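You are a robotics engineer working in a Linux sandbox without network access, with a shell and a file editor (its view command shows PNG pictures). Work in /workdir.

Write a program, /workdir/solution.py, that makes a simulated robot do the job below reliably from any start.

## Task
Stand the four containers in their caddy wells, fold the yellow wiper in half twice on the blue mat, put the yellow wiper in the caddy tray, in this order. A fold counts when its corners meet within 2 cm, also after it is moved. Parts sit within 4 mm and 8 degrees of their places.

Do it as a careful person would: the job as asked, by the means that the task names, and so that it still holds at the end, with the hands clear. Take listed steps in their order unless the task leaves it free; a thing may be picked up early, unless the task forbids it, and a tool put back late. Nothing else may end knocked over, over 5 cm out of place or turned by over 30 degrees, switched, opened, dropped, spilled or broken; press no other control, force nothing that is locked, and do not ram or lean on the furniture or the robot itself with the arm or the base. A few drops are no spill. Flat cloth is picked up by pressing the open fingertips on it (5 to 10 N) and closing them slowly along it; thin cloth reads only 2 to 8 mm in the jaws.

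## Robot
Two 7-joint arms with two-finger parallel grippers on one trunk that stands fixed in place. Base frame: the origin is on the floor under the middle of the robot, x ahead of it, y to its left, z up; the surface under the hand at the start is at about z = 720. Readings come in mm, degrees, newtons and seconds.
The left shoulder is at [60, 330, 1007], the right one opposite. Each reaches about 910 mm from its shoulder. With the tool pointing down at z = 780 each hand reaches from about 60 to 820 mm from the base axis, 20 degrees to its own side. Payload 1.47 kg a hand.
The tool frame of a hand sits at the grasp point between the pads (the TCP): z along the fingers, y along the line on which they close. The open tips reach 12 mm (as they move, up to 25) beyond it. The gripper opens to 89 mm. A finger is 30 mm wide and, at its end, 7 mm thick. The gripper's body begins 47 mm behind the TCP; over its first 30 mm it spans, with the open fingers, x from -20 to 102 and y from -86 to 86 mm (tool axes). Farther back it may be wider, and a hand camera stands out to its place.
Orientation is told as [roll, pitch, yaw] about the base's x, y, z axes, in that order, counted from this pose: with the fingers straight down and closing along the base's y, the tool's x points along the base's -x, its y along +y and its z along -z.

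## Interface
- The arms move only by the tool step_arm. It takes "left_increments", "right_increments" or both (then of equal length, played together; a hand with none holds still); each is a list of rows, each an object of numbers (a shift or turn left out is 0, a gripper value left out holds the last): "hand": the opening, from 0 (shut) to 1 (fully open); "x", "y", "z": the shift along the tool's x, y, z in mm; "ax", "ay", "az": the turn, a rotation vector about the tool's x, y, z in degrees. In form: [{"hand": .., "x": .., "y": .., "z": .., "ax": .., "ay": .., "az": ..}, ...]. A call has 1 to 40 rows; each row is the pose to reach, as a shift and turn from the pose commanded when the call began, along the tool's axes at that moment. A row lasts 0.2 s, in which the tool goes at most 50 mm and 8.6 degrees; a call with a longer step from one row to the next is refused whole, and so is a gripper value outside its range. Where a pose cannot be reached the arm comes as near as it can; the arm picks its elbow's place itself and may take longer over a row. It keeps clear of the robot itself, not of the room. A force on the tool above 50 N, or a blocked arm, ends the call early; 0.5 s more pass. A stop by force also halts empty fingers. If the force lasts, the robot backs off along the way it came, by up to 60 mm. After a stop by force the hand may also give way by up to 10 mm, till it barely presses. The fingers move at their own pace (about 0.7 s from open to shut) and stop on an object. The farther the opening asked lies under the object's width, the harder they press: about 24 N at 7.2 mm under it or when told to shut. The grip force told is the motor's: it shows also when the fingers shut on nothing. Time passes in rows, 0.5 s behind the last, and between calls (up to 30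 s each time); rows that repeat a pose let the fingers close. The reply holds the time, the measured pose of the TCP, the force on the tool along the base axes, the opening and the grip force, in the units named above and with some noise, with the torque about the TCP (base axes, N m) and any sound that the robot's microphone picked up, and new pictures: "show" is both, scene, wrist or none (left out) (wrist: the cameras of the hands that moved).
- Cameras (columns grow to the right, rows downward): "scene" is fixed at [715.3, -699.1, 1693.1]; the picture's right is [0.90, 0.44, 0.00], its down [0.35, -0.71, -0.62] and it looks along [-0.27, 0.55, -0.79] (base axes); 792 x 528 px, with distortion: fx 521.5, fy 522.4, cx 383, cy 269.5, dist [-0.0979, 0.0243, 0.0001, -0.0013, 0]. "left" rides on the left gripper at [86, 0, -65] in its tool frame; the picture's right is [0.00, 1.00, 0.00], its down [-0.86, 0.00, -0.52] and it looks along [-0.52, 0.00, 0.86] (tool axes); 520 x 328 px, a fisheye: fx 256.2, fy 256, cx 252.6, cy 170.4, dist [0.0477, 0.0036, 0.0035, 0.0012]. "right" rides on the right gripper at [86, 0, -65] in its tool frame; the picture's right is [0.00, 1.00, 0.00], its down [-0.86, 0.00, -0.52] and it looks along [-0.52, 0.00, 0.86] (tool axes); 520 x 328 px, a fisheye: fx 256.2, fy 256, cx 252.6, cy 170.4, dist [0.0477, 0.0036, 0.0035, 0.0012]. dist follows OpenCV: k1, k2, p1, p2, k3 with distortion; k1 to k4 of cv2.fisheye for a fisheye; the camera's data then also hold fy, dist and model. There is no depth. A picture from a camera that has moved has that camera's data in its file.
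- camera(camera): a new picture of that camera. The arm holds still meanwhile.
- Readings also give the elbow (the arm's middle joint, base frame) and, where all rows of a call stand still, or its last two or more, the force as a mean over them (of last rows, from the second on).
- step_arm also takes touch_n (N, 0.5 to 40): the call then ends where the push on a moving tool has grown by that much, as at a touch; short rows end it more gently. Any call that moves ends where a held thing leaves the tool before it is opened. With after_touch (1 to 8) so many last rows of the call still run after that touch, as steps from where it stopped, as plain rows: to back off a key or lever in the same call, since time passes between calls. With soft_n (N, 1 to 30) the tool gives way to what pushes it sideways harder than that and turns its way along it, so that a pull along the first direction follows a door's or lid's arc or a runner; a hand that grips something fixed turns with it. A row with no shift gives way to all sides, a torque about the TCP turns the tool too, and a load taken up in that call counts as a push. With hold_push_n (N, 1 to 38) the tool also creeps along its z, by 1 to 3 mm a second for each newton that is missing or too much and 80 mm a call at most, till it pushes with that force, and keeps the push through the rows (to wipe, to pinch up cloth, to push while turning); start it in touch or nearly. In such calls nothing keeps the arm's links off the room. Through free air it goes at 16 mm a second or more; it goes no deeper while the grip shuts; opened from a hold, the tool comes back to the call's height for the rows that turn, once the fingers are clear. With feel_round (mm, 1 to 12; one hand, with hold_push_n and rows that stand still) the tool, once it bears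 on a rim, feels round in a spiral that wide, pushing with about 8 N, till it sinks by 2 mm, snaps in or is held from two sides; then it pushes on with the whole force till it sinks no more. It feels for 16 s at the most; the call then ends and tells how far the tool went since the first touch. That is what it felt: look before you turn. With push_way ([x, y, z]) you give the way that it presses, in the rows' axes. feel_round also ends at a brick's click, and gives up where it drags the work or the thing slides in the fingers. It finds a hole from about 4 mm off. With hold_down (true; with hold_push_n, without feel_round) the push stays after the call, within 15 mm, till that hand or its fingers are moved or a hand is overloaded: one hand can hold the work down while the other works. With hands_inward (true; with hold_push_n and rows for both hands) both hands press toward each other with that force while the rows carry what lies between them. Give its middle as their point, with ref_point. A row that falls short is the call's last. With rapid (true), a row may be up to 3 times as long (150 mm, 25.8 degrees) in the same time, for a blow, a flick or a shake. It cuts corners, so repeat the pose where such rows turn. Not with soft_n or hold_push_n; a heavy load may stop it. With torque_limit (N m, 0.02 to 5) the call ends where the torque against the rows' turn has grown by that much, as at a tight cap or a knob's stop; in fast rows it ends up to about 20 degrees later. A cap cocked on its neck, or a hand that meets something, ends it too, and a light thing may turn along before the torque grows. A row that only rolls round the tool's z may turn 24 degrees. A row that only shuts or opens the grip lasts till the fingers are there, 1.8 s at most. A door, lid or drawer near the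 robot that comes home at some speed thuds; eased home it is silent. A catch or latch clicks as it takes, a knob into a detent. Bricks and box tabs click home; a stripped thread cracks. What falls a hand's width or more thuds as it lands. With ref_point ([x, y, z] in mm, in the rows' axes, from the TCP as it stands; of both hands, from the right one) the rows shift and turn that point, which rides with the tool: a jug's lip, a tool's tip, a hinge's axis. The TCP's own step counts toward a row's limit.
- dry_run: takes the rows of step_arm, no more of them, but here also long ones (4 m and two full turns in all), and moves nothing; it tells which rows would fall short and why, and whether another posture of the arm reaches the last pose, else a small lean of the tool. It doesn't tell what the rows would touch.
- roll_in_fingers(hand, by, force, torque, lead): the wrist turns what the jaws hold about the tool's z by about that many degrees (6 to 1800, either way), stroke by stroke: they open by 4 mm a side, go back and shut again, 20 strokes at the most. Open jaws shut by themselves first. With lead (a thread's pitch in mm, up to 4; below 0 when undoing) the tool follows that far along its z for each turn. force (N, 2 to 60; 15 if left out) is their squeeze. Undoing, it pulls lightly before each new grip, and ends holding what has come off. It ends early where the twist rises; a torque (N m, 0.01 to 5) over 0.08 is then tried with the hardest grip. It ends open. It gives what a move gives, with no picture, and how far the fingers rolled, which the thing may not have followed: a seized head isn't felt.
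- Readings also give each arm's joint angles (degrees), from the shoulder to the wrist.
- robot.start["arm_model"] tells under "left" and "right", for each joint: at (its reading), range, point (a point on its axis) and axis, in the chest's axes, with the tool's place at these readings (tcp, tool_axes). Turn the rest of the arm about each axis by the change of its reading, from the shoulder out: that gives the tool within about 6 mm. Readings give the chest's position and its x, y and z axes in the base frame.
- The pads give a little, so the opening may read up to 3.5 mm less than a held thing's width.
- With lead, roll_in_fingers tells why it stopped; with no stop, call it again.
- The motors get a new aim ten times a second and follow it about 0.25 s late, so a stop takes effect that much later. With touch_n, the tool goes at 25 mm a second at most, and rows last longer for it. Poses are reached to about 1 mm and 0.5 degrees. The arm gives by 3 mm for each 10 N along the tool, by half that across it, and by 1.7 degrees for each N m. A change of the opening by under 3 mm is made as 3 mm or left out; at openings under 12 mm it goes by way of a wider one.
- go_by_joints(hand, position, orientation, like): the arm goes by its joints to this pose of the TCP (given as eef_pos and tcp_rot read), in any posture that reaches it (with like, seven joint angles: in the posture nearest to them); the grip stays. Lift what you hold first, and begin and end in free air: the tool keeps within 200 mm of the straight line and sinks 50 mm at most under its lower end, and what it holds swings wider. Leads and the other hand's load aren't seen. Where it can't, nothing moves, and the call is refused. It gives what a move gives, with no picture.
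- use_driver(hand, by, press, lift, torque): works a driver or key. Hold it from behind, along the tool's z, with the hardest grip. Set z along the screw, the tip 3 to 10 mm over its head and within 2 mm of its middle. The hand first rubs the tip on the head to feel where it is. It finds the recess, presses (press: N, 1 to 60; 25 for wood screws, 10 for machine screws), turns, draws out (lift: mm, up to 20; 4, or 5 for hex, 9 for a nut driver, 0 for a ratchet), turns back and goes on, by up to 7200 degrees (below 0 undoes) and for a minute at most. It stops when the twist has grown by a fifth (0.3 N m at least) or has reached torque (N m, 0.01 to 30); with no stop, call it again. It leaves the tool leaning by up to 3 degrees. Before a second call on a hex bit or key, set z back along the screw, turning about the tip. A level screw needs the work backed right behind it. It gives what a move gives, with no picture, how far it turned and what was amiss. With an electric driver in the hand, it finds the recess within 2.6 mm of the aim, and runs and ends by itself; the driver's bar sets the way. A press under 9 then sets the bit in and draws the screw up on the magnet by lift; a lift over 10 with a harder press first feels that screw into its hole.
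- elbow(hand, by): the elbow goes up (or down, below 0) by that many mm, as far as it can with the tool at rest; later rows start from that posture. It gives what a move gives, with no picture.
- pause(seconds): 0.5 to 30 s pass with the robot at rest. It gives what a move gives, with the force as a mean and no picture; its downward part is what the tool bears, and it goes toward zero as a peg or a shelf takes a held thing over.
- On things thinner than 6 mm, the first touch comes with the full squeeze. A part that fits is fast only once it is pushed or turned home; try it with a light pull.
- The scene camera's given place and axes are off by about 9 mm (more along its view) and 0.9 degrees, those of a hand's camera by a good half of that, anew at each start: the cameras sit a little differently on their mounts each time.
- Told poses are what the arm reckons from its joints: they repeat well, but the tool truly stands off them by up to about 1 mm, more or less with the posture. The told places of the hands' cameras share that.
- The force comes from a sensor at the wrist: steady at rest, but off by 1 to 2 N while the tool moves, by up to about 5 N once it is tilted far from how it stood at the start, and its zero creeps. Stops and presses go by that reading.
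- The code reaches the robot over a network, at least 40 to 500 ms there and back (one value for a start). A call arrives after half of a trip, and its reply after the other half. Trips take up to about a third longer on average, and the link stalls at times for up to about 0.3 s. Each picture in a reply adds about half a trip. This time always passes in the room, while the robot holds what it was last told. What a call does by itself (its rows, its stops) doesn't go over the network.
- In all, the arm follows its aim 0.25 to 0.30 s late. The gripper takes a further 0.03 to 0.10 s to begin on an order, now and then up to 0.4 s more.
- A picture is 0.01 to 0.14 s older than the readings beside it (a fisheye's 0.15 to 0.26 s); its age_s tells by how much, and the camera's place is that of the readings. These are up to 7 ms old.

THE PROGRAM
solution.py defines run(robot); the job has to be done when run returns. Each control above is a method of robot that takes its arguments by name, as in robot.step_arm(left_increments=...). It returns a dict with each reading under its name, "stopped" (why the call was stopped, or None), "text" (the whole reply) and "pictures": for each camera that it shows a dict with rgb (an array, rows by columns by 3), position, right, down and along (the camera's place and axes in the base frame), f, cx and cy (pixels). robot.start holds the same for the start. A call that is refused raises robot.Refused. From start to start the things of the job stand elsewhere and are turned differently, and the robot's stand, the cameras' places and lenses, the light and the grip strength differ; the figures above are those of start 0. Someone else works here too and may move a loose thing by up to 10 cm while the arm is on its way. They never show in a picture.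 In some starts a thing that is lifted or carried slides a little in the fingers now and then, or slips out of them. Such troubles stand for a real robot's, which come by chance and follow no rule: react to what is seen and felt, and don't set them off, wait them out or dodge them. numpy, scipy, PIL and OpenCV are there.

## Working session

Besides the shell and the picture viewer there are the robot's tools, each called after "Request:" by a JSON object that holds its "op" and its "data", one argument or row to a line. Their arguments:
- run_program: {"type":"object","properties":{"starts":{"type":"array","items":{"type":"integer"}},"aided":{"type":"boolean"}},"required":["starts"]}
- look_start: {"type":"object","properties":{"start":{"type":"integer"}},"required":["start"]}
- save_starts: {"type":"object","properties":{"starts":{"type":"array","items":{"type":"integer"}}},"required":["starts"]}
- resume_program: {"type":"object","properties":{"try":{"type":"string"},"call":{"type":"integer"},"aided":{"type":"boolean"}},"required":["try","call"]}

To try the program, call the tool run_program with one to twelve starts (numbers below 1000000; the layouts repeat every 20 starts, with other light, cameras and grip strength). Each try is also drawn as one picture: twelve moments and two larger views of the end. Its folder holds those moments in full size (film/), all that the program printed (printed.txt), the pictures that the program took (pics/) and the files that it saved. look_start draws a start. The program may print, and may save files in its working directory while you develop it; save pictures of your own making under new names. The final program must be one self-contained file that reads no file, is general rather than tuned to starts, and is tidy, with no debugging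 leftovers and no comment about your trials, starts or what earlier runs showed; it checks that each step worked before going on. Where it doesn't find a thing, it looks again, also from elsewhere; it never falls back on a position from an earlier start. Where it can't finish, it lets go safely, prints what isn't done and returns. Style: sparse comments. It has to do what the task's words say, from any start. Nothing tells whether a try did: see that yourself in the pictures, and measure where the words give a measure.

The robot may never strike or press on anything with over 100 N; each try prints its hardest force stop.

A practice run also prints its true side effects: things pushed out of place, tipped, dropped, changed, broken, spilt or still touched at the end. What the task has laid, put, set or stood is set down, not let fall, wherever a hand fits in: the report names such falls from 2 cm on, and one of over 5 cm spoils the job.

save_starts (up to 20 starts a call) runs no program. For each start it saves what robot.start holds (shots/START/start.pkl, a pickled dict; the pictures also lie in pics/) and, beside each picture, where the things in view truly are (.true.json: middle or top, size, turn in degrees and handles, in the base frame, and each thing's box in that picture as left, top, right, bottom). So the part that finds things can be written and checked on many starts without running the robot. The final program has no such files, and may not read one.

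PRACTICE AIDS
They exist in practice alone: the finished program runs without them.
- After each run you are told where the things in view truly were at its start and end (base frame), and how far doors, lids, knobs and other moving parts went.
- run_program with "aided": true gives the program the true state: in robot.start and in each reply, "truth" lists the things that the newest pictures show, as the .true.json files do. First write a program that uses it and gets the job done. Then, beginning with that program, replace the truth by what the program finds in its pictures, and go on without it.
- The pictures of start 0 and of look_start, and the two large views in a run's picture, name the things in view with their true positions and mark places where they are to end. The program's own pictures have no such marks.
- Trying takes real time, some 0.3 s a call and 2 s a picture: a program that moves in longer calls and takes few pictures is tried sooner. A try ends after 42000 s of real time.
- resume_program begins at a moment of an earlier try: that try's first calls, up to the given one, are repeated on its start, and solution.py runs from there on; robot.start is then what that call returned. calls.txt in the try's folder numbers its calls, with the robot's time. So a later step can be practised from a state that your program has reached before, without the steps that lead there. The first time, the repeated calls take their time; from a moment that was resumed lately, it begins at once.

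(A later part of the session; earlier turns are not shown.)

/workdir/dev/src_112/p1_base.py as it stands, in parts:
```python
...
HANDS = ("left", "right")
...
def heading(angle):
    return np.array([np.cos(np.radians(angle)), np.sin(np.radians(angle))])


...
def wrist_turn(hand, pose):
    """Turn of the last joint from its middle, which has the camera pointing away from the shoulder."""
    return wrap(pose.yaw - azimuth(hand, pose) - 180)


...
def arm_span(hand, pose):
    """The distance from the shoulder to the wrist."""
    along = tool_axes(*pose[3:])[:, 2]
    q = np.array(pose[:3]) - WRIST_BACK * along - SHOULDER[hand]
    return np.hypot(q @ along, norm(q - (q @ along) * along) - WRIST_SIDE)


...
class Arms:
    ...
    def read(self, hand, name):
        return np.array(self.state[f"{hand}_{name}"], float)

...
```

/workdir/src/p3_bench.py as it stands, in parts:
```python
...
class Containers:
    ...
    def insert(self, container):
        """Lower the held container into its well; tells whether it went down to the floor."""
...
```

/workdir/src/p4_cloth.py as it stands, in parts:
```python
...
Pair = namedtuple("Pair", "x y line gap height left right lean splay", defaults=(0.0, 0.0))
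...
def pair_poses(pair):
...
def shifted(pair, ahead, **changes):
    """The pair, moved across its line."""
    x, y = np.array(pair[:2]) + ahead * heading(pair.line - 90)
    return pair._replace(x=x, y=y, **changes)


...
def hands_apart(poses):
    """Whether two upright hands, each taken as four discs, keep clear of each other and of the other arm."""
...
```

```bash
cd /workdir; cat src/p2_vision.py
```

```text
# ---------------------------------------------------------------- seeing

MAT_COLOUR = np.array([85.0, 125.0, 170.0], np.float32)
UP = np.array([0.0, 0.0, 1.0])

# bands and lid: (height, radius, colour) on the side and on top; well: its place from the tray's middle.
Container = namedtuple("Container", "name radius height grasp bands lid well rim_radius")
VIAL = Container("lens fluid vial", 11.5, 88, 81, ((16, 11.5, "warm"), (42, 11.5, "white"), (79, 11, "orange")),
                 (88, 11, "orange"), (139.5, 20.0), 13.7)
SWABS = Container("swab canister", 16.5, 106, 86, ((25, 15.7, "white"), (48, 15.7, "white"), (98, 16.5, "green")),
                  (106, 16.3, "green"), (139.5, -95.8), 18.0)
DUSTER = Container("duster can", 20.5, 125, 92,
                   ((20, 20.5, "red"), (52, 20.5, "white"), (93, 20.5, "red"), (116, 17.5, "dark")),
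                   (125, 17.5, "grey"), (139.5, -35.9), 22.9)
RINSE = Container("rinse bottle", 25.5, 140, 96, ((18, 25.5, "white"), (85, 25.5, "white"), (110, 12.6, "blue")),
                  (117, 12.6, "blue"), (139.5, 81.7), 28.1)
CONTAINERS = (VIAL, SWABS, DUSTER, RINSE)
WELL_TOP, TRAY_TOP, CADDY_FLOOR = 754.0, 741.3, 724.0
TRAY_HALF = np.array([101.4, 115.7])


def plane_grid(centre, half, step):
    """Points of a top view whose rows run along x and whose columns run along y."""
    hx, hy = np.broadcast_to(half, 2)
    xs, ys = np.arange(-hx, hx + 1e-6, step), np.arange(-hy, hy + 1e-6, step)
    return np.stack(np.meshgrid(xs, ys, indexing="ij"), -1) + centre


def turned(points, angle):
    return np.asarray(points) @ np.array([heading(angle), heading(angle + 90)])


def peak_offsets(profiles, offsets):
    """Place and height of each profile's peak, between the samples."""
    best = np.clip(profiles.argmax(1), 1, len(offsets) - 2)
    a, b, c = (profiles[np.arange(len(best)), best + k] for k in (-1, 0, 1))
    shift = np.clip((a - c) / np.minimum(2 * (a - 2 * b + c), -1e-9), -1, 1)
    return offsets[best] + shift * (offsets[1] - offsets[0]), b


def blueness(view):
    r, b = view.rgb[..., 0], view.rgb[..., 2]
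    return cv2.GaussianBlur((b - r) / (b + r + 20), (0, 0), 1.0)


def mat_colour(view):
    blue = blueness(view) > 0.17
    return np.median(view.rgb[blue], axis=0) if blue.sum() > 2000 else MAT_COLOUR


def colour_maps(view):
    """Which pixels have which colour, judged against the mat's own."""
    gain = MAT_COLOUR / mat_colour(view)
    gain = gain.mean() * (gain / gain.mean()) ** 0.7
    hsv = cv2.cvtColor(cv2.GaussianBlur(view.rgb * gain / 255, (0, 0), 0.7).astype(np.float32), cv2.COLOR_RGB2HSV)
    hue, sat, value = wrap(hsv[..., 0] - 150) + 150, hsv[..., 1], hsv[..., 2]
    mat_hue = cv2.cvtColor((mat_colour(view) * gain / 255).astype(np.float32)[None, None], cv2.COLOR_RGB2HSV)[0, 0, 0]
    maps = {"red": (hue < 11) & (sat > 0.35),
            "orange": (hue > 9) & (hue < np.where(view.rgb[..., 0] > 250, 44, 37)) & (sat > 0.26) & (value > 0.25),
            "warm": (hue < 37) & (sat > 0.15) | (value < 0.25),
            "green": (hue > 95) & (hue < 175) & (sat > 0.27) & (value > 0.15),
            "blue": (hue < 255) & ((hue > 205) & (sat > 0.63) | (hue > mat_hue + 8) & (sat > 0.25)),
            "white": (sat < 0.33) & (value > 0.36),
            "grey": (sat < 0.3) & (value < 0.8),
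            "dark": (sat < 0.45) & (value < 0.42),
            "yellow": (hue > 39) & (hue < 75) & (sat > 0.42) & (value > 0.15)}
    return {name: cv2.GaussianBlur(m.astype(np.float32), (0, 0), 1.0) for name, m in maps.items()}


def mat_edge_pixels(view, middle, turn, search):
    """Pixels on the mat's near and far edge, each with the sign of its side."""
    colour = mat_colour(view)
    chroma = cv2.GaussianBlur((view.rgb[..., 2] - view.rgb[..., 0]) / (colour[2] - colour[0]), (0, 0), 0.8)
    offsets = np.arange(-search, search + 0.1, 0.5)
    pixels, sides = [np.zeros((0, 2))], [np.zeros(0)]
    for side in (-1, 1):
        out = side * heading(turn)
        line = [middle, 0] + out * MAT_DEPTH / 2 + np.arange(-800, 800, 8)[:, None] * heading(turn + 90)
        line = line[view.sees(lift(line, MAT_Z), 14) & (norm(line - view.origin[:2]) < 1.7 * (view.origin[2] - MAT_Z))]
        if not len(line):
            continue
        across = lift(line[:, None] + offsets[:, None] * out, MAT_Z)
        where, _ = peak_offsets(-ndimage.gaussian_filter1d(view.sample(chroma, across), 3, order=1), offsets)
        edge = line + where[:, None] * out
        inner, outer = (view.sample(chroma, lift(edge + d * out, MAT_Z)) for d in (-7, 7))
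        good = (inner > 0.55) & (np.abs(outer) < 0.4 * inner) & (np.abs(where) < search - 1)
        pixels.append(view.project(lift(edge[good], MAT_Z)))
        sides.append(np.full(good.sum(), side))
    return np.concatenate(pixels), np.concatenate(sides)


def find_mat(views):
    """The x of the mat's middle, roughly."""
    grid = plane_grid([550, 0], (450, 600), 3.0)
    steps = 0
    for view in views:
        blue = view.sample(np.where(blueness(view) > 0.15, 2, 1).astype(np.float32), lift(grid, MAT_Z))
        steps = steps + ((blue[4:] - blue[:-4]) * (blue[4:] * blue[:-4] > 0.9)).sum(1)
    span = int(round(MAT_DEPTH / 3))
    score = ndimage.gaussian_filter1d(steps[:-span] - steps[span:], 2)
    return grid[score.argmax() + 2, 0, 0] + MAT_DEPTH / 2


def caddy_rims(caddy):
    """Points on the rims of the wells and the tray, with their normals; caddy is the tray's x, y and turn."""
    ring, along = heading(np.arange(0, 360, 12)).T, np.linspace(-0.85, 0.85, 20)
    points = [lift(c.well + ring * c.rim_radius, WELL_TOP) for c in CONTAINERS]
    normals = [ring] * len(CONTAINERS)
    for out in heading(np.arange(0, 360, 90)).T:
        points.append(lift((out + along[:, None] * out[::-1]) * TRAY_HALF, TRAY_TOP))
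        normals.append(np.tile(out, (len(along), 1)))
    points = np.concatenate(points)
    return lift(turned(points[:, :2], caddy[2]) + caddy[:2], points[:, 2]), turned(np.concatenate(normals), caddy[2])


def rim_pixels(view, caddy, search):
    """Which of the rim points show as a bright line nearby, and at which pixels."""
    points, normals = caddy_rims(caddy)
    offsets = np.arange(-search - 3, search + 3.1, 0.25)
    across = points[:, None] + offsets[:, None] * lift(normals, 0)[:, None]
    profiles = view.sample(np.log(view.rgb[..., 0] + 5), across)
    ridge = -ndimage.gaussian_filter1d(profiles, 5, order=2)
    where, strength = peak_offsets(ridge[:, 10:-10], offsets[10:-10])
    found = points + where[:, None] * lift(normals, 0)
    good = ((strength > 0.001) & (np.abs(where) < search) & view.sees(points, 8)
            & (np.abs(view.sample(blueness(view), found)) < 0.16) & (profiles.min(1) > 3.3))
    return good, view.project(found)


def rim_errors(view, caddy, good, pixels):
    points, normals = caddy_rims(caddy)
    return ((view.on_plane(pixels, points[:, 2]) - points[:, :2]) * normals).sum(1)[good]


def fit_caddy(views, caddy, searches=(4, 2.5)):
    """The caddy's pose near a guess, and the share of its rims that lie where that pose has them."""
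    for search in searches:
        seen = [(v, *rim_pixels(v, caddy, search)) for v in views]
        start = np.array(caddy, float)

        def errors(p):
            return np.concatenate([(p - start) / 10] + [rim_errors(v, p, good, uv) for v, good, uv in seen])

        caddy = least_squares(errors, start, loss="soft_l1", f_scale=0.5).x
    return caddy, np.sum(np.abs(errors(caddy)[3:]) < 1.2) / len(views) / len(seen[0][1])


def find_caddy(view, centre, half):
    """Search for the pattern of the rims around a point; gives the best pose and its share of rims."""
    grid, size = plane_grid(centre, np.add(half, 190), 2.0), 95
    grey = np.log(view.rgb[..., 0] + 5)
    ridges = []
    for z in (WELL_TOP, TRAY_TOP):
        top = view.sample(grey, lift(grid, z))
        ridge = np.clip(top - cv2.medianBlur(top, 5), 0, 0.1)
        ridges.append(cv2.GaussianBlur(ridge * (view.sample(blueness(view), lift(grid, z)) < 0.16), (0, 0), 1.0))
    guesses = []
    for turn in np.arange(-30, 31, 2.5):
        points, _ = caddy_rims(np.array([0, 0, turn]))
        score = 0
        for ridge, z in zip(ridges, (WELL_TOP, TRAY_TOP)):
            pattern = np.zeros((2 * size + 1,) * 2, np.float32)
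            cells = np.clip(np.round(points[points[:, 2] == z, :2] / 2).astype(int) + size, 0, 2 * size)
            pattern[cells[:, 0], cells[:, 1]] = 1
            score = score + cv2.matchTemplate(ridge, pattern, cv2.TM_CCORR)
        i, j = np.unravel_index(score.argmax(), score.shape)
        guesses.append((score.max(), *grid[i + size, j + size], turn))
    return max((fit_caddy([view], np.array(g[1:])) for g in sorted(guesses)[-3:]), key=lambda fit: fit[1])


def calibrate(views, middle, caddy):
    """Fit both camera mounts so that the mat's edges and the caddy's rims agree in all views."""
    guess = np.r_[np.zeros(12), middle, 0.0, caddy]
    spread = np.tile([4.0, 4.0, 5.0, 0.5, 0.5, 0.5], 2)
    mount = {"left": slice(0, 6), "right": slice(6, 12)}
    for search, rim_search in ((22, 0), (9, 0), (5, 4), (5, 2.5)):
        edges = [(v, h, *mat_edge_pixels(v, guess[12], guess[13], search)) for h in HANDS for v in views[h]]
        if rim_search == 4:
            guess[14:] = find_caddy(views["right"][0], guess[14:16], 20)[0]
        rims = [(v, *rim_pixels(v, guess[14:], rim_search)) for v in views["right"] if rim_search]

        def errors(p):
            parts = [p[:12] / spread, (p[14:] - caddy) / 50]
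            for view, hand, pixels, sides in edges:
                view.remount(p[mount[hand]])
                points = view.on_plane(pixels, MAT_Z)
                weight = 250 / norm(lift(points, MAT_Z) - view.origin)
                parts.append(((points - [p[12], 0]) @ heading(p[13]) - sides * MAT_DEPTH / 2) * weight)
            return np.concatenate(parts + [rim_errors(v, p[14:], good, uv) for v, good, uv in rims])

        guess = least_squares(errors, guess, loss="soft_l1", f_scale=0.7).x
        left_over = errors(guess)[15:]
    if len(left_over) < 300 or np.median(np.abs(left_over)) > 1.0:
        raise Trouble("the mat's edges and the caddy's rims are not clear")
    return {h: guess[mount[h]] for h in HANDS}, guess[12], guess[14:]


def facing(view, feet, axis):
    """For containers on these feet: unit vectors across the axis, toward the camera and sideways, and the distance."""
    toward = view.origin - feet
    toward = toward - (toward @ axis)[:, None] * axis
    distance = np.maximum(norm(toward), 1e-3)
    toward = toward / distance[:, None]
    return toward[:, None], np.cross(axis, toward)[:, None], distance[:, None]


def colour_score(view, maps, container, feet, axis=UP):
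    """How well the colours at each place are those of the container, from 0 to 1."""
    toward, sideways, distance = facing(view, feet, axis)
    around = np.radians([-45.0, 0.0, 45.0])[:, None]
    total = weight = 0
    for height, radius, colour in container.bands:
        points = (feet[:, None] + (height + 5 * around) * axis
                  + radius * (np.cos(around) * toward + np.sin(around) * sideways))
        open_to_view = np.clip((distance[:, 0] - radius) / (0.25 * norm(view.origin - points[:, 1])), 0.05, 1)
        share = open_to_view * (1 if colour in ("white", "warm", "dark") else 2)
        total, weight = total + share * view.sample(maps[colour], points).mean(1), weight + share
    if axis[2] > 0.5:
        height, radius, colour = container.lid
        around = np.radians([0.0, 90.0, 180.0, 270.0])[:, None]
        points = feet[:, None] + height * axis + 0.7 * radius * (np.cos(around) * toward + np.sin(around) * sideways)
        share = 0.5 if colour == "grey" else 1.2
        total, weight = total + share * view.sample(maps[colour], points).mean(1), weight + share
    return total / weight


def outline_score(view, container, feet, axis=UP):
    """How sharply the picture changes across the outline that the container would have at each place."""
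    toward, sideways, distance = facing(view, feet, axis)
    gap = 1.2 * norm(view.origin - feet.mean(0) - 60 * axis) / view.picture["f"]
    points, steps = [], []
    radius = container.bands[0][1]
    cosine = np.clip(radius / distance, 0, 1)[..., None]
    for side, height in itertools.product((-1, 1), np.linspace(8, 0.62 * container.height, 12)):
        out = cosine * toward + side * np.sqrt(1 - cosine ** 2) * sideways
        points.append(feet[:, None] + height * axis + radius * out)
        steps.append(out * gap)
    around = np.radians(np.arange(0, 360, 15))[:, None]
    out = np.cos(around) * toward + np.sin(around) * sideways
    points.append(feet[:, None] + container.lid[0] * axis + container.lid[1] * out)
    steps.append(out * gap)
    points, steps = np.concatenate(points, 1), np.concatenate(steps, 1)
    image = cv2.GaussianBlur(np.log(view.rgb + 15), (0, 0), 0.8)
    change = norm(view.sample(image, points + steps) - view.sample(image, points - steps))
    return np.sqrt(change * view.sees(points, 4)).mean(1)


def best_point(grid, score):
    i, j = np.unravel_index(score.argmax(), score.shape)
    return np.array([peak_offsets(score[None, :, j], grid[:, j, 0])[0][0],
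                     peak_offsets(score[None, i, :], grid[i, :, 1])[0][0]])


def find_upright(views, container, centre, half, z=MAT_Z):
    """Where the container stands, and how well its colours fit in the best view."""
    maps = [colour_maps(v) for v in views]
    grid = plane_grid(centre, half, 4.0)
    feet = lift(grid, z).reshape(-1, 3)
    score = sum(colour_score(v, m, container, feet) ** 3 for v, m in zip(views, maps))
    spot = best_point(grid, ndimage.gaussian_filter(score.reshape(grid.shape[:2]), 0.8))
    for half, step in ((8, 1.0), (1.5, 0.5)):
        grid = plane_grid(spot, half, step)
        feet = lift(grid, z).reshape(-1, 3)
        fits = [colour_score(v, m, container, feet) for v, m in zip(views, maps)]
        score = sum(outline_score(v, container, feet) * (fit.max() > 0.5) + 0.15 * fit for v, fit in zip(views, fits))
        spot = best_point(grid, score.reshape(grid.shape[:2]))
    return spot, max(colour_score(v, m, container, lift([spot], z))[0] for v, m in zip(views, maps))


def find_lying(views, container, centre, half, z=MAT_Z):
    """The middle and heading (foot to top) of a container that lies on its side, and how well its colours fit."""
    maps = [colour_maps(v) for v in views]

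    def search(grid, angles, outline):
        best = (-1.0,)
        for angle in angles:
            axis = lift(heading(angle), 0)
            feet = lift(grid, z + container.radius).reshape(-1, 3) - axis * container.height / 2
            fits = [colour_score(v, m, container, feet, axis) for v, m in zip(views, maps)]
            score = sum(fit ** 3 + (2 * outline_score(v, container, feet, axis) if outline else 0)
                        for v, fit in zip(views, fits))
            k = score.argmax()
            best = max(best, (score[k], *grid.reshape(-1, 2)[k], angle, max(fit[k] for fit in fits)))
        return np.array(best[1:3]), best[3], best[4]

    middle, angle, _ = search(plane_grid(centre, half, 8.0), np.arange(0, 360, 12), False)
    middle, angle, _ = search(plane_grid(middle, 12, 2.0), angle + np.arange(-15, 16, 3), True)
    return search(plane_grid(middle, 3, 1.0), angle + np.arange(-2, 2.1), True)


# ---------------------------------------------------------------- seeing the wiper

CLOTH = 296.0
Corner = namedtuple("Corner", "tip legs quality")


class Outline:
    """The wiper's outline on the mat, as points 1 mm apart that run counterclockwise."""

    def __init__(self, view, centre, near_edge, z=MAT_Z + 2):
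        grid = plane_grid(centre, (260, 420), 1.0)
        points = lift(grid, z)
        r, g, b = cv2.split(view.sample(view.rgb, points))
        warm = np.minimum(r, g)
        mask = ((warm - b) / (warm + b + 20) > 0.2) & (g > 0.68 * r) & (grid[..., 0] > near_edge - 25)
        mask = cv2.morphologyEx(mask.astype(np.uint8), cv2.MORPH_OPEN, np.ones((3, 3), np.uint8))
        contours = cv2.findContours(mask, cv2.RETR_EXTERNAL, cv2.CHAIN_APPROX_NONE)[0]
        contour = max(contours, key=cv2.contourArea, default=None)
        if contour is None or cv2.contourArea(contour) < 5000:
            raise Trouble("the wiper is not in view")
        self.origin, self.area = grid[0, 0], cv2.contourArea(contour)
        self.shade = cv2.GaussianBlur(np.log(warm + 10), (0, 0), 1.5)
        self.mask = cv2.drawContours(np.zeros_like(mask), [contour], 0, 1, -1)
        self.middle, self.depth = grid[self.mask > 0].mean(0), ndimage.distance_transform_edt(self.mask)
        line = ndimage.gaussian_filter1d(contour[:, 0, ::-1].astype(float), 1.5, axis=0, mode="wrap") + self.origin
        if cv2.contourArea(line.astype(np.float32), True) < 0:
            line = line[::-1]
        length = np.r_[0, np.cumsum(norm(np.diff(line, axis=0)))]
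        self.points = np.stack([np.interp(np.arange(length[-1]), length, c) for c in line.T], -1)
        self.whole = view.sees(lift(self.points, z), 3).all()

    def at(self, image, points):
        return ndimage.map_coordinates(image, np.moveaxis(points - self.origin, -1, 0), order=1)

    def corners(self):
        """Tips of the outline, rated by how much they look like a bare corner of the cloth."""
        points, count = self.points, len(self.points)
        ahead, behind = np.roll(points, -22, 0) - points, np.roll(points, 22, 0) - points
        opening = (bearing(behind.T) - bearing(ahead.T)) % 360
        found = []
        for i in np.flatnonzero((opening == ndimage.minimum_filter1d(opening, 31, mode="wrap")) & (opening < 135)):
            legs, anchors, bent = [], [], 0
            for way in (1, -1):
                leg = points[(i + way * np.arange(6, 36)) % count]
                _, spread, axes = np.linalg.svd(leg - leg.mean(0), full_matrices=False)
                legs.append(axes[0] * np.sign(axes[0] @ (leg[-1] - leg[0])))
                anchors.append(leg.mean(0))
                bent = max(bent, spread[1] / np.sqrt(len(leg)))
            legs = np.array(legs)
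            angle = (bearing(legs[1]) - bearing(legs[0])) % 360
            if not 25 < angle < 150:
                continue
            tip = anchors[0] + legs[0] * np.linalg.solve((legs * [[1], [-1]]).T, anchors[1] - anchors[0])[0]
            blunt = norm(tip - points[i])
            patch = self.at(self.shade, tip + plane_grid([22, 22], 16, 2.0) @ legs)
            flaws = np.array([(angle - 90) / 22, bent / 1.2, max(blunt - 2.5, 0) / 4, patch.std() / 0.12])
            found.append(Corner(tip if blunt < 8 else points[i], legs, 1 / (1 + flaws @ flaws)))
        return sorted(found, key=lambda corner: -corner.quality)

    def tips(self, direction):
        """The outermost tips on either side, of corners that point this way."""
        return self.points[(self.points @ heading(direction + np.array([-30, 30]))).argmax(0)]

    def rectangle(self):
        """The middle, turn (within 45 degrees) and size of the rectangle that the outline's straight parts lie on."""
        points = self.points
        normals = bearing((np.roll(points, -8, 0) - np.roll(points, 8, 0)).T) - 90
        turn = np.degrees(np.angle(np.exp(4j * np.radians(normals)).sum())) / 4
        for width in (6.0, 3.0, 2.0):
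            weights = np.exp(-(wrap(normals - turn, 90) / width) ** 2) + 1e-9
            turn += np.average(wrap(normals - turn, 90), weights=weights)
        local = turned(points - self.middle, -turn)
        middle = self.middle + turned((np.percentile(local, 8, 0) + np.percentile(local, 92, 0)) / 2, turn)
        reach = np.array([np.median(self.extent(middle, turn + a, np.linspace(-50, 50, 11))) for a in (0, 90, 180, 270)])
        note("  rect", middle, turn, reach[:2] + reach[2:])  #D
        return middle + turned((reach[:2] - reach[2:]) / 2, turn), turn, reach[:2] + reach[2:]

    def extent(self, start, direction, offsets):
        """How far the wiper reaches in a direction, along lines at these offsets to its left."""
        steps = np.arange(0, 330, 0.5)
        lines = start + np.asarray(offsets)[:, None, None] * heading(direction + 90) + steps[:, None] * heading(direction)
        inside = self.at(self.mask.astype(np.float32), lines) > 0.5
        return np.where(inside.any(1), steps[-1] - steps[inside[:, ::-1].argmax(1)], 0)
```

```bash
cd /workdir; cat src/p3_bench.py
```

```text
# ---------------------------------------------------------------- the bench

TRAVEL_Z = 900.0
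CONTAINER_TRIES = 9


def hand_boxes(opening, load=None):
    """The hand and its load as boxes in the tool frame (lower and upper corners, y mirrored)."""
    gap = opening / 2
    boxes = [[(-15, gap, -12), (15, gap + 12, 25)], [(-17, gap, -47), (17, gap + 34, -12)],
             [(-20, 0, -150), (20, 86, -47)], [(20, 0, -110), (102, 35, -47)], [(-55, 0, -260), (50, 50, -58)]]
    if load:
        boxes.append([(-0.85 * load.radius, 0, -20), (0.85 * load.radius, load.radius, load.grasp)])
    return np.array(boxes, float)


def container_points(container, foot, axis=UP):
    """Points all over a container."""
    side = unit(np.cross(axis, [0.0, 1.0, 0.0] if axis[2] > 0.5 else UP))
    ring = heading(np.arange(0, 360, 36)).T @ np.array([side, np.cross(axis, side)])
    body = 90 if container is RINSE else container.height
    rings = [(h, container.radius) for h in np.linspace(10, body, 5)] + [(container.height, 2.0), container.lid[:2]]
    return np.concatenate([foot + h * axis + r * ring for h, r in rings])


class Bench:
    """What is known of the work place, and the looks that tell it."""

    def __init__(self, robot):
        self.robot = robot
        self.arms = Arms(robot)
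        self.mounts = {h: np.zeros(6) for h in HANDS}
        self.middle = None
        self.caddy = None
        self.standing = {}
        self.lying = {}
        self.seated = set()
        self.heap = np.zeros((0, 2))

    def look(self, hand):
        reply = self.robot.camera(camera=hand)
        keep(hand, reply, self.mounts[hand])  #D
        return View(reply["pictures"][hand], self.mounts[hand])

    def look_from(self, poses, rise=True):
        if rise:
            self.arms.rise(poses, TRAVEL_Z)
        self.arms.move(poses, rest=2, opening=JAW_SPAN, speed=240)
        return {hand: self.look(hand) for hand in poses}

    def well(self, container):
        return self.caddy[:2] + turned(container.well, self.caddy[2])

    def survey(self, shift):
        """Calibrate the hand cameras and find the mat, the caddy and the things on the mat."""
        self.arms.park(HANDS)
        middle = 470 + shift
        for _ in range(2):
            over = middle
            first = self.look_from({h: view_pose([over + 50, 320 * SIDE[h]], 380, 180) for h in HANDS})
            middle = find_mat(first.values())
            if abs(middle - over) < 55:
                break
        caddy, share = find_caddy(first["right"], [middle - 40, -320], (120, 220))
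        if share < 0.4:
            raise Trouble("the caddy was not found")
        views = {h: [first[h]] for h in HANDS}
        for yaw in (90, 270):
            side = heading(yaw)
            seen = self.look_from({"left": view_pose([middle - 20, 300] - 40 * side, 340, yaw),
                                   "right": view_pose(caddy[:2] + [70, 0] - 25 * side, 260, yaw, 15)})
            for hand in HANDS:
                views[hand].append(seen[hand])
        self.mounts, self.middle, self.caddy = calibrate(views, middle, caddy)
        note("survey", self.mounts, self.middle, self.caddy)  #D
        self.note_containers(views["left"] + views["right"][:1], CONTAINERS, [self.middle, 250], (215, 450))
        self.note_heap([views["left"][0], views["right"][0]])

    def note_containers(self, views, containers, centre, half, least=0.6):
        found = []
        for container in containers:
            spot, fit = find_upright(views, container, centre, half)
            note("  see", container.name, spot, round(fit, 2), off(container, spot))  #D
            if fit > least:
                self.standing[container] = spot
                self.lying.pop(container, None)
                found.append(container)
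        return found

    def note_lying(self, view, container, centre, half, least=0.75):
        middle, angle, fit = find_lying([view], container, centre, half)
        note("  lying?", container.name, middle, angle, round(fit, 2), off(container, middle))  #D
        if fit > least:
            self.lying[container] = middle, angle
        return fit > least

    def note_heap(self, views):
        grid = plane_grid([self.middle, 0], (230, 450), 12.0)
        covered = sum(v.sample(colour_maps(v)["yellow"], lift(grid, MAT_Z + 15)) for v in views) > 0.6
        self.heap = grid[ndimage.binary_opening(covered, np.ones((2, 2)))]

    def obstacles(self, but=None):
        """Points on everything that stands on the mat."""
        found = [lift(self.heap, MAT_Z + 53), caddy_rims(self.caddy)[0]]
        found += [container_points(c, lift(spot, MAT_Z)) for c, spot in self.standing.items() if c is not but]
        found += [container_points(c, lift(self.well(c), CADDY_FLOOR)) for c in self.seated if c is not but]
        for container, (middle, angle) in self.lying.items():
            if container is not but:
                foot = lift(middle - heading(angle) * container.height / 2, self.ground(middle) + container.radius)
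                found.append(container_points(container, foot, lift(heading(angle), 0)))
        return np.concatenate(found)

    def in_tray(self, spot, margin=0.0):
        return np.all(np.abs(turned(spot - self.caddy[:2], -self.caddy[2])) < TRAY_HALF - margin, -1)

    def ground(self, spot):
        return CADDY_FLOOR if self.in_tray(spot) else MAT_Z

    def clearance(self, poses, opening, obstacles, load=None):
        """The gap that the hand keeps at each pose; a gap along the tool counts threefold."""
        poses = np.array(poses, float)
        axes = Rotation.from_euler("xyz", poses[:, :2:-1], degrees=True).as_matrix() * [-1, 1, -1]
        near = obstacles[norm(obstacles[:, None, :2] - poses[::4, :2]).min(1) < 260]
        local = (near - poses[:, None, :3]) @ axes
        local[..., 1] = np.abs(local[..., 1])
        least = np.full(len(poses), 100.0)
        for low, high in hand_boxes(opening, load):
            least = np.minimum(least, norm((local - np.clip(local, low, high)) * [1, 1, 3]).min(1, initial=100))
            corners = np.array(list(itertools.product((low[0], high[0]), (-high[1], high[1]), (low[2], high[2]))))
            corners = corners @ axes.transpose(0, 2, 1) + poses[:, None, :3]
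            least = np.minimum(least, (self.far_limit(corners[..., 2]) - corners[..., 0]).min(1))
        return least

    def far_limit(self, z):
        """What stands behind the mat leans away from it."""
        return self.middle + MAT_DEPTH / 2 + 8 + 0.33 * (z - MAT_Z)

    def on_mat(self, spot, margin):
        return np.abs(spot[..., 0] - self.middle) < MAT_DEPTH / 2 - margin


class Containers:
    """Stands the containers in their wells; what only the left hand reaches is first set down for the right."""

    def __init__(self, bench):
        self.bench, self.arms = bench, bench.arms
        self.gripped = None
        self.tries = dict.fromkeys(CONTAINERS, 0)
        self.lost = {c for c in CONTAINERS if c not in bench.standing}

    @staticmethod
    def opening(container):
        return min(2 * container.radius + 24, JAW_SPAN)

    def best_grasp(self, hand, container, spot, prefer):
        """The pose and clearance of the best grasp at a spot, or None where the hand does not reach."""
        poses = [Pose(*spot, MAT_Z + container.grasp, yaw) for yaw in np.arange(0, 360, 10.0)]
        poses = [p for p in poses if reachable(hand, p, turn=140) and reachable(hand, p._replace(z=TRAVEL_Z))]
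        if not poses:
            return None
        gaps = self.bench.clearance(poses, self.opening(container), self.bench.obstacles(container))
        best = np.argmax(np.minimum(gaps, 22) - 0.02 * np.abs(wrap(np.array([p.yaw for p in poses]) - prefer)))
        return poses[best], gaps[best]

    def choose_hand(self, container):
        """The right hand where it has a good grasp, else the hand with the better one."""
        spot = self.bench.standing[container]
        grasps = {h: self.best_grasp(h, container, spot, 270 if h == "right" else 180) for h in HANDS}
        options = [(min(g[1], 10) + (h == "right"), h) for h, g in grasps.items() if g]
        return max(options, default=(-100, "left"))

    def view_of(self, spot, yaw):
        """A view from beside a spot, by a hand that gets there."""
        options = [(h, view_pose(spot - 80 * heading(a), 330, a)) for a in (yaw, 180, 240, 120) for h in HANDS]
        hand, pose = max(options, key=lambda o: min(reach_margin(*o), 30, 150 - abs(wrist_turn(*o))) + 5 * (o[1].yaw == yaw)
                         + SIDE[o[0]] * spot[1] / 1000)
        self.arms.park([h for h in HANDS if h != hand])
        return self.bench.look_from({hand: within_reach(hand, pose)})[hand]

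    def search(self, container):
        """Look for a container from more and more places, and from nearer by at whatever resembles it."""
        bench = self.bench
        last = bench.standing.pop(container, bench.lying.pop(container, [(0, 300)])[0])
        places = itertools.product(sorted((300, 60, -300, 500, -150), key=lambda y: abs(y - last[1])), (180, 250, 110))
        for y, yaw in sorted(places, key=lambda place: (place[1] // 70 + 1 + self.tries[container] // 2) % 3):
            centre = np.array([bench.middle - 40, y])
            view = self.view_of(centre, yaw)
            if self.is_seated(view, container):
                bench.seated.add(container)
                return
            spot, fit = max(find_upright([view], container, [bench.middle + 30, y], (250, 400)),
                            find_lying([view], container, [bench.middle + 30, y], (240, 330))[::2], key=lambda f: f[1])
            if fit > 0.5:
                view = self.view_of(spot, 235 if yaw == 180 else 180)
                upright = find_upright([view], container, spot, 110)[1]
                if (bench.note_lying(view, container, spot, 110, max(0.75, upright + 0.1))
                        or bench.note_containers([view], [container], spot, 110)):
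                    return
        raise Trouble(f"the {container.name} was not found")

    def is_seated(self, view, container):
        well = self.bench.well(container)
        spot, fit = find_upright([view], container._replace(bands=container.bands[1:]), well, 12, CADDY_FLOOR)
        note("  seated?", container.name, spot - well, round(fit, 2))  #D
        return fit > 0.6 and norm(spot - well) < 9

    def aim(self, hand, container):
        """Bring the open hand over the container, looking again on the way; gives the grasp."""
        bench, arms = self.bench, self.arms
        arms.park([h for h in HANDS if h != hand])
        arms.rise([hand], TRAVEL_Z)
        for _ in range(4):
            known = bench.standing[container]
            prefer = (270 if hand == "right" else 180) + (0, -60, 40, -110)[self.tries[container] % 4]
            plan = self.best_grasp(hand, container, known, prefer)
            if not plan:
                break
            grasp = plan[0]
            arms.rise([hand], TRAVEL_Z)
            arms.go({hand: grasp._replace(z=TRAVEL_Z)}, opening=JAW_SPAN, rest=2, speed=240)
            view = bench.look(hand)
            for other, spot in list(bench.standing.items()):
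                if other is not container and norm(spot - known) < 220:
                    bench.note_containers([view], [other], spot, 110, least=0.85)
            spot, fit = find_upright([view], container, known, 120)
            note("  over", container.name, spot, round(fit, 2), off(container, spot))  #D
            if fit < (0.35 if norm(spot - known) < 8 else 0.6):
                break
            bench.standing[container] = spot
            if norm(spot - known) > 12:
                continue
            grasp = grasp._replace(x=spot[0], y=spot[1])
            gap = bench.clearance([grasp], self.opening(container), bench.obstacles(container))[0]
            if gap < min(4, plan[1] - 3):
                continue
            arms.go({hand: grasp._replace(z=MAT_Z + container.height + 30)}, opening=self.opening(container), rest=2)
            near = bench.look(hand)
            spot, fit = find_upright([near], container, grasp[:2], 16)
            note("  near", container.name, spot, round(fit, 2), off(container, spot), "yaw", grasp.yaw, "gap", gap)  #D
            if norm(spot - grasp[:2]) < (8 if fit > 0.6 else 4) and fit > 0.35:
                bench.standing[container] = spot
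                return grasp._replace(x=spot[0], y=spot[1])
        raise Trouble(f"the {container.name} is not where it was seen")

    def holds(self, hand, container):
        return abs(self.arms.width(hand) - 2 * container.radius + 2) < 4.5

    def bands(self, hand, container):
        """The colours down the near side of the held container, 1 mm apart."""
        position, axes = self.arms.frame(hand)
        ring = container.radius * heading(np.arange(-30, 31, 10)).T
        depths = np.arange(container.height) + container.grasp - container.height
        view = self.bench.look(hand)
        return np.log(view.sample(view.rgb, position + np.array([lift(ring, d) for d in depths]) @ axes.T).mean(1) + 15)

    def sag(self, hand, container):
        """How far the container has slid down in the fingers since they took it."""
        now, count = self.bands(hand, container), container.height - 50
        changes = [now[shift:shift + count] - self.gripped[:count] for shift in range(46)]
        sag = np.argmin([np.abs(change - change.mean(0)).mean() for change in changes])
        note("  sag", sag)  #D
        return sag

    def pick(self, hand, container):
        grasp = self.aim(hand, container)
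        self.arms.go({hand: grasp._replace(z=self.arms.pose(hand).z)})
        if self.arms.move({hand: grasp}, speed=25, touch_n=5):
            raise Trouble(f"the hand met something over the {container.name}")
        self.arms.grip([hand], 2 * container.radius - 9)
        note("  grip", hand, self.arms.width(hand), self.arms.read(hand, "gripper_force"), self.arms.read(hand, "force"))  #D
        if not self.holds(hand, container):
            raise Trouble(f"the {container.name} is not in the fingers")
        self.gripped = self.bands(hand, container)

    def route(self, hand, container, goal, heights):
        """The lowest and shortest clear way to a pose over the goal, as poses to pass."""
        start, obstacles = self.arms.pose(hand), self.bench.obstacles(container)
        yaws = np.array([start.yaw, wound(hand, goal).yaw])
        ends = np.array([start[:2], goal[:2]])
        vias = plane_grid([self.bench.middle, ends[:, 1].mean()], (180, 300), 30.0).reshape(-1, 2)
        vias = np.vstack([ends.mean(0), vias[np.argsort(norm(vias - ends[0]) + norm(vias - ends[1]))[:120]]])
        share = np.linspace(0, 1, 16)[:, None]
        for foot in heights:
            z = foot + container.grasp
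            tight = self.bench.clearance([Pose(*p, z, yaw) for p, yaw in zip(ends, yaws)], 2 * container.radius,
                                         obstacles, container).min()
            for via, turn in itertools.product(vias, (0.5, 1, 0)):
                corners = np.array([Pose(*ends[0], z, yaws[0]), Pose(*via, z, yaws[0] + turn * (yaws[1] - yaws[0])),
                                    Pose(*ends[1], z, yaws[1])])
                poses = np.vstack([a + (b - a) * share for a, b in zip(corners, corners[1:])])
                if (reachable(hand, Pose(*corners[1])) and self.bench.clearance(
                        poses, 2 * container.radius, obstacles, container).min() > np.clip(tight - 2, 3, 14)):
                    return [Pose(*c) for c in corners]
        raise Trouble(f"there is no clear way for the {container.name}")

    def carry(self, hand, container, goal, heights):
        way = self.route(hand, container, goal, heights)
        note("  route", np.round(way).tolist())  #D
        for pose, speed in zip(way, (80, 160, 160)):
            self.arms.go({hand: pose}, speed=speed)
            self.bench.standing[container] = np.array(pose[:2])
            if not self.holds(hand, container) or pose is way[0] and self.sag(hand, container) > 12:
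                raise Trouble(f"the {container.name} slipped")

    def free_spot(self, hand, container):
        """A clear place on the mat, near the hand, where the right hand can take the container."""
        bench, here = self.bench, np.array(self.arms.pose(hand)[:2])
        obstacles = bench.obstacles(container)
        spots = plane_grid([bench.middle, 0], (165, 330), 15.0).reshape(-1, 2)
        room = norm(spots[:, None] - obstacles[:, :2]).min(1) - container.radius
        room[bench.in_tray(spots)] = 0
        cost = norm(spots - here) + 0.5 * spots[:, 1] + 8 * np.maximum(70 - room, 0)
        for k in np.argsort(cost):
            taken = self.best_grasp("right", container, spots[k], 270) if room[k] > 20 else None
            if taken and taken[1] > 15 and reach_margin("right", taken[0]._replace(z=TRAVEL_Z)) > 30:
                put = self.best_grasp(hand, container, spots[k], self.arms.pose(hand).yaw)
                if put and put[1] > 15:
                    return put[0]
        raise Trouble("there is no free place on the mat")

    def let_go(self, hand, container):
        self.arms.grip([hand], self.opening(container) - 8)
        self.arms.rise([hand], TRAVEL_Z, speed=150)

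    def set_down(self, hand, container, spare=0.0):
        goal = self.free_spot(hand, container)
        self.carry(hand, container, goal, MAT_Z + spare + np.array([18, 62, 160]))
        if self.arms.pose(hand).z > goal.z + 50:
            self.arms.move({hand: goal._replace(z=goal.z + 45)}, speed=100)
        touched = self.arms.feel_down(hand, goal.z - 8, 3)
        note("  set", touched, self.arms.pose(hand).z - goal.z, self.arms.read(hand, "force"))  #D
        self.let_go(hand, container)

    def seat_pose(self, container):
        bench = self.bench
        poses = [Pose(*bench.well(container), CADDY_FLOOR + container.grasp, bench.caddy[2] + yaw) for yaw in (270, 90)]
        gaps = bench.clearance(poses, self.opening(container) - 8, bench.obstacles(container))
        return poses[int(gaps[0] < min(gaps[1], 8))]

    def check_caddy(self, view):
        caddy, share = fit_caddy([view], self.bench.caddy)
        note("  caddy", caddy - self.bench.caddy, share)  #D
        if share < 0.25:
            caddy, share = find_caddy(view, self.bench.caddy[:2], 110)
        moved = share >= 0.3 and norm(caddy[:2] - self.bench.caddy[:2]) + 2.5 * abs(caddy[2] - self.bench.caddy[2]) > 2
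        if moved:
            self.bench.caddy = caddy
        return moved

    def insert(self, container):
        """Lower the held container into its well; tells whether it went down to the floor."""
        arms = self.arms
        for _ in range(3):
            seat = self.seat_pose(container)
            self.carry("right", container, seat, WELL_TOP + np.array([32, 140]))
            if self.sag("right", container) > 4:
                return False
            arms.go({"right": seat._replace(z=seat.z + 55)}, speed=100, rest=2)
            if not self.check_caddy(self.bench.look("right")):
                break
        arms.feel_down("right", seat.z + 36, 3, 25)
        arms.move({"right": seat._replace(z=arms.pose("right").z)})
        touched = arms.move({"right": seat._replace(z=seat.z - 5)}, speed=14, touch_n=4)
        note("  down", bool(touched), np.array(arms.pose("right")) - seat, arms.read("right", "force"))  #D
        for radius in (4, 8, None):
            if not self.holds("right", container):
                raise Trouble(f"the {container.name} slipped")
            short = arms.pose("right").z - seat.z
            if short < 14 or short - self.sag("right", container) < 14:
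                return True
            if radius:
                arms.send({"right": [{"z": 0.0}] * 2}, hold_push_n=8, feel_round=radius)
                note("  feel", np.array(arms.pose("right")) - seat, arms.state["text"][-300:])  #D
        return False

    def raising(self, container, middle, angle):
        """Poses that take a lying container with a slanted hand, turn it upright and set it down."""
        ground = self.bench.ground(middle)
        length = min(0.57 * container.height, 62) + 31 - container.radius
        take = Pose(*(middle + heading(angle) * (length - container.height / 2)), ground + 31, angle, 45)
        high = take._replace(z=ground + length + 30)
        return [take, high, high._replace(pitch=0), high._replace(pitch=-45), take._replace(z=ground + length, pitch=-45)]

    def can_raise(self, hand, container, middle, angle):
        bench, poses = self.bench, self.raising(container, middle, angle)
        return (not bench.in_tray(middle, -60) and bench.on_mat(np.array(poses[0][:2]), 45)
                and all(reachable(hand, p, 30, 125) for p in poses + [poses[0]._replace(z=TRAVEL_Z)])
                and bench.clearance(poses, JAW_SPAN, bench.obstacles(container)).min() > 15)

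    def look_at_lying(self, container):
        """The hand that reaches the lying container, and its grasp from above after a look from there."""
        bench = self.bench
        for _ in range(3):
            middle, angle = bench.lying[container]
            options = [(h, Pose(*middle, bench.ground(middle) + 28, angle + turn)) for h in HANDS for turn in (0, 180)]
            options = [o for o in options if reachable(*o) and reachable(o[0], o[1]._replace(z=TRAVEL_Z))]
            if not options:
                break
            gaps = bench.clearance([p for _, p in options], self.opening(container), bench.obstacles(container))
            hand, grasp = options[np.argmax(np.minimum(gaps, 15) + 0.02 * np.array([reach_margin(*o) for o in options]))]
            self.arms.park([h for h in HANDS if h != hand])
            view = bench.look_from({hand: grasp._replace(z=TRAVEL_Z)})[hand]
            if not bench.note_lying(view, container, middle, 120):
                break
            seen, heads = bench.lying[container]
            if norm(seen - middle) < 15 and abs(wrap(heads - angle)) < 15:
                return hand, Pose(*seen, grasp.z, grasp.yaw + wrap(heads - angle))
        raise Trouble(f"the {container.name} cannot be taken where it lies")

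    def take_lying(self, hand, container, grasp):
        self.arms.go({hand: grasp._replace(z=TRAVEL_Z)}, opening=self.opening(container))
        self.arms.go({hand: grasp._replace(z=grasp.z + 70)}, speed=120)
        self.arms.feel_down(hand, grasp.z, 5, 25)
        self.arms.grip([hand], 2 * container.radius - 9)
        if not self.holds(hand, container):
            raise Trouble(f"the {container.name} is not in the fingers")

    def lay_for_raising(self, hand, container, grasp):
        """Move a lying container to where a slanted hand has room for it."""
        bench = self.bench
        middle, angle = bench.lying[container]
        spots = plane_grid([bench.middle, 0], (150, 510), 30.0).reshape(-1, 2)
        spots = spots[norm(spots[:, None] - bench.obstacles(container)[:, :2]).min(1) > 95]
        for spot, heads in itertools.product(spots[np.argsort(norm(spots - middle))], (90, 270, 135, 225, 180)):
            goal = Pose(*spot, MAT_Z + 28, grasp.yaw + heads - angle)
            if reachable(hand, goal._replace(z=TRAVEL_Z), 25) and self.can_raise(hand, container, spot, heads):
                break
        else:
            raise Trouble(f"there is no room to stand the {container.name} up")
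        self.take_lying(hand, container, grasp)
        for pose in (self.arms.pose(hand)._replace(z=TRAVEL_Z), goal._replace(z=TRAVEL_Z), goal._replace(z=goal.z + 25)):
            self.arms.go({hand: pose}, speed=130)
        self.arms.feel_down(hand, goal.z - 3, 3)
        self.let_go(hand, container)
        bench.lying[container] = spot, heads

    def stand_up(self, container):
        bench, arms = self.bench, self.arms
        for _ in range(3):
            hand, grasp = self.look_at_lying(container)
            hands = [h for h in (hand, *HANDS) if self.can_raise(h, container, *bench.lying[container])]
            if hands:
                break
            self.lay_for_raising(hand, container, grasp)
        else:
            raise Trouble(f"the {container.name} cannot be stood up")
        hand = hands[0]
        take, *turn, put = self.raising(container, *bench.lying[container])
        arms.park([h for h in HANDS if h != hand])
        self.take_lying(hand, container, take)
        for pose in turn:
            arms.go({hand: pose}, speed=80)
        arms.feel_down(hand, put.z - 10, 3)
        arms.grip([hand], self.opening(container))
        arms.move({hand: Pose(*(put[:2] - 60 * heading(put.yaw)), put.z + 60, *put[3:])}, speed=80)
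        arms.park([hand])
        del bench.lying[container]
        bench.standing[container] = put[:2] + (31 - container.radius) * heading(put.yaw)

    def stand(self, container):
        bench = self.bench
        if self.choose_hand(container)[1] == "left":
            self.pick("left", container)
            self.set_down("left", container)
        self.pick("right", container)
        if not self.insert(container):
            self.gripped = self.bands("right", container)
            self.set_down("right", container, 30)
            raise Trouble(f"the {container.name} did not go into its well")
        self.let_go("right", container)
        bench.standing.pop(container)
        bench.seated.add(container)

    def confirm(self):
        """Look at the wells, from a second side too where a container does not show."""
        bench = self.bench
        doubtful = set(bench.seated)
        for spot, yaw in (((0, 10), 270), ((20, -40), 90), ((190, 0), 180)):
            if doubtful:
                pose = view_pose(bench.caddy[:2] + turned(spot, bench.caddy[2]), 370, yaw, 15)
                view = bench.look_from({"right": pose})["right"]
                self.check_caddy(view)
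                doubtful = {c for c in doubtful if not self.is_seated(view, c)}
        bench.seated -= doubtful

    def empty_hands(self):
        """Set down what a hand still holds, where it is, and come clear."""
        arms = self.arms
        for hand in HANDS:
            if arms.width(hand) > 15 and arms.read(hand, "gripper_force") > 5:
                arms.feel_down(hand, MAT_Z + 28, 3, 25)
            arms.grip([hand], min(arms.width(hand) + 18, JAW_SPAN))
        arms.rise(HANDS, TRAVEL_Z, speed=100)

    def run(self):
        bench, tries = self.bench, self.tries
        while True:
            left = [c for c in CONTAINERS if c not in bench.seated and tries[c] < CONTAINER_TRIES]
            if not left:
                self.confirm()
                self.lost = {c for c in CONTAINERS if c not in bench.seated and tries[c] < CONTAINER_TRIES}
                if not self.lost:
                    return
                continue
            container = left[0]
            try:
                for container in [c for c in left if c in self.lost]:
                    self.search(container)
                    self.lost.remove(container)
                container = max(left, key=lambda c: (min(self.choose_hand(c)[0], 6) if c in bench.standing else 5.5)
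                                - tries[c] // 2)
                note("STAND", container.name, self.arms.state["t"])  #D
                if container in bench.lying:
                    self.stand_up(container)
                if container in bench.standing:
                    self.stand(container)
                tries[container] += 1
            except Trouble as trouble:
                note("TROUBLE", str(trouble)[:90], np.array(self.arms.pose("left")), np.array(self.arms.pose("right")), self.arms.state["t"])  #D
                tries[container] += 1
                self.lost.add(container)
                self.empty_hands()
```

```bash
cd /workdir; cat > dev/tr.py <<'E'
import sys; sys.path.insert(0,'/workdir')
exec(open('/workdir/src/p1_base.py').read()+open('/workdir/src/p2_vision.py').read()+open('/workdir/src/p3_bench.py').read()+open('/workdir/src/p4_cloth.py').read())
mats={(480,20),(430,-80),(530,-130),(480,-80),(480,70),(480,-30),(430,20),(580,-80),(630,-30),(430,70),(530,-30),(430,-130)}
for add in (0,60):
  print("add",add)
  for mx,my in sorted(mats):
    near=mx-205; lane=max(0,my-310+340)
    radius,pivot=228,max(lane-80+add,1.6*(near-364)+add)
    low=Pair(near-45,pivot+radius,90,266,55,180,180,-22)
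    arc=[Pair(*((low.x,pivot)+radius*heading(line)),line,*low[3:]) for line in np.linspace(90,12,14)]
    end=shifted(arc[-1],50,height=12,lean=-25)
    out=[]
    for p in (arc[0],arc[6],end):
        ps=pair_poses(p)
        out.append([(int(arm_span(h,ps[h])),int(wrist_turn(h,ps[h]))) for h in HANDS]+[bool(hands_apart(ps))])
    print(mx,my,int(pivot),out, np.round(end[:2]))
E
python3 dev/tr.py
```

```text
add 0
430 -130 -80 [[(163, 110), (337, 20), True], [(382, 73), (296, -6), True], [(638, 51), (197, -31), True]] [413. -82.]
430 -80 -80 [[(163, 110), (337, 20), True], [(382, 73), (296, -6), True], [(638, 51), (197, -31), True]] [413. -82.]
430 20 -30 [[(158, 89), (379, 18), True], [(365, 66), (333, -9), True], [(603, 47), (222, -37), True]] [413. -32.]
430 70 20 [[(163, 68), (423, 16), True], [(352, 57), (373, -12), True], [(571, 43), (252, -42), True]] [413.  18.]
480 -80 -80 [[(210, 105), (366, 27), True], [(428, 71), (332, 0), True], [(674, 48), (242, -25), True]] [463. -82.]
480 -30 -80 [[(210, 105), (366, 27), True], [(428, 71), (332, 0), True], [(674, 48), (242, -25), True]] [463. -82.]
480 20 -30 [[(206, 89), (406, 24), True], [(412, 64), (366, -3), True], [(641, 44), (264, -31), True]] [463. -32.]
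480 70 20 [[(210, 74), (448, 21), True], [(401, 57), (403, -7), True], [(611, 40), (291, -36), True]] [463.  18.]
530 -130 -62 [[(256, 97), (412, 32), True], [(469, 67), (382, 3), True], [(701, 44), (295, -23), False]] [513. -64.]
530 -30 -62 [[(256, 97), (412, 32), True], [(469, 67), (382, 3), True], [(701, 44), (295, -23), False]] [513. -64.]
580 -80 17 [[(307, 80), (505, 32), True], [(500, 56), (472, 2), True], [(695, 36), (373, -27), False]] [563.  16.]
630 -30 97 [[(372, 68), (598, 32), True], [(543, 48), (563, 1), True], [(702, 29), (457, -30), False]] [613.  96.]
add 60
430 -130 -20 [[(158, 85), (388, 17), True], [(362, 64), (341, -10), True], [(597, 46), (227, -38), True]] [413. -22.]
430 -80 -20 [[(158, 85), (388, 17), True], [(362, 64), (341, -10), True], [(597, 46), (227, -38), True]] [413. -22.]
430 20 30 [[(165, 64), (432, 15), True], [(351, 56), (381, -13), True], [(565, 42), (259, -42), True]] [413.  28.]
430 70 80 [[(181, 49), (477, 14), True], [(345, 47), (423, -15), True], [(536, 37), (295, -46), True]] [413.  78.]
480 -80 -20 [[(206, 86), (414, 23), True], [(410, 63), (374, -4), True], [(635, 43), (269, -32), True]] [463. -22.]
480 -30 -20 [[(206, 86), (414, 23), True], [(410, 63), (374, -4), True], [(635, 43), (269, -32), True]] [463. -22.]
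480 20 30 [[(212, 71), (456, 21), True], [(399, 55), (411, -7), True], [(605, 39), (297, -37), True]] [463.  28.]
480 70 80 [[(226, 58), (499, 19), True], [(394, 48), (451, -10), True], [(578, 35), (329, -41), True]] [463.  78.]
530 -130 -2 [[(256, 82), (458, 28), True], [(454, 59), (421, 0), True], [(665, 40), (320, -29), False]] [513.  -4.]
530 -30 -2 [[(256, 82), (458, 28), True], [(454, 59), (421, 0), True], [(665, 40), (320, -29), False]] [513.  -4.]
580 -80 77 [[(319, 68), (552, 29), True], [(494, 49), (513, -1), True], [(666, 32), (405, -32), False]] [563.  76.]
630 -30 157 [[(392, 60), (645, 29), True], [(545, 42), (606, -1), True], [(679, 24), (492, -34), False]] [613. 156.]
```

```bash
cd /workdir; grep -n "def first" -A 32 dev/src_112/p4_cloth.py
```

```text
399:    def first(self, take):
400-        """Leaves a strip that points away from the robot, with the fold on its right."""
401-        wiper = self.wiper
402-        wiper.pinch(pair_poses(take))
403-        hang = take._replace(height=158, gap=CLOTH - 30)
404-        goal = shifted(hang._replace(x=max(wiper.near_edge + 172, 450), y=max(wiper.lane + 40, 0.36 * wiper.near_edge),
405-                                     line=12), 62)
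406-        wiper.sweep([wiper.pair(), hang], 80)
407-        peek("fold hang")  #D
408-        wiped = wiper.over_the_edge(hang._replace(y=wiper.lane), 55)
409-        path = [shifted(goal, -back, height=height, lean=-lean) for back, height, lean in FIRST_LAY]
410-        wiper.sweep([hang, *wiped, shifted(wiped[-1], 50, height=150), path[0]], 90)
411-        peek("wiped")  #D
412-        for leg in zip(path, path[1:]):
413-            wiper.sweep(leg, 80)
414-        wiper.release(HANDS)
415-        wiper.spot = np.array(shifted(goal, -62)[:2])
416-
417-    def clamp_ridge(self, take):
418-        """Lift the folded side till both layers rise in one ridge, and close the left hand on its open end."""
419-        wiper, arms = self.wiper, self.arms
420-        left, right = pair_poses(take).values()
421-        across = heading(take.line)
422-        for height, pitch in ((25, 4), (50, 9), (56, 13), (60, 18)):
423-            sunk = take.gap + 25 - np.sqrt((take.gap + 25) ** 2 - height ** 2)
424-            wiper.draw("right", [tilted(over_mat(right[:2] + sunk * across, height, right.yaw), pitch * across)], 60)
425-            if height < 50:
426-                continue
427-            arms.go({"left": left._replace(z=800)}, opening=34)
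428-            arms.go({"left": left}, speed=50)
429-            self.bench.look("left"); tell("tent")  #D
430-            arms.send({"left": [{"hand": width / JAW_SPAN} for width in (28, 22, 16, 0)]})
431-            arms.grip(["left"], 0)
```

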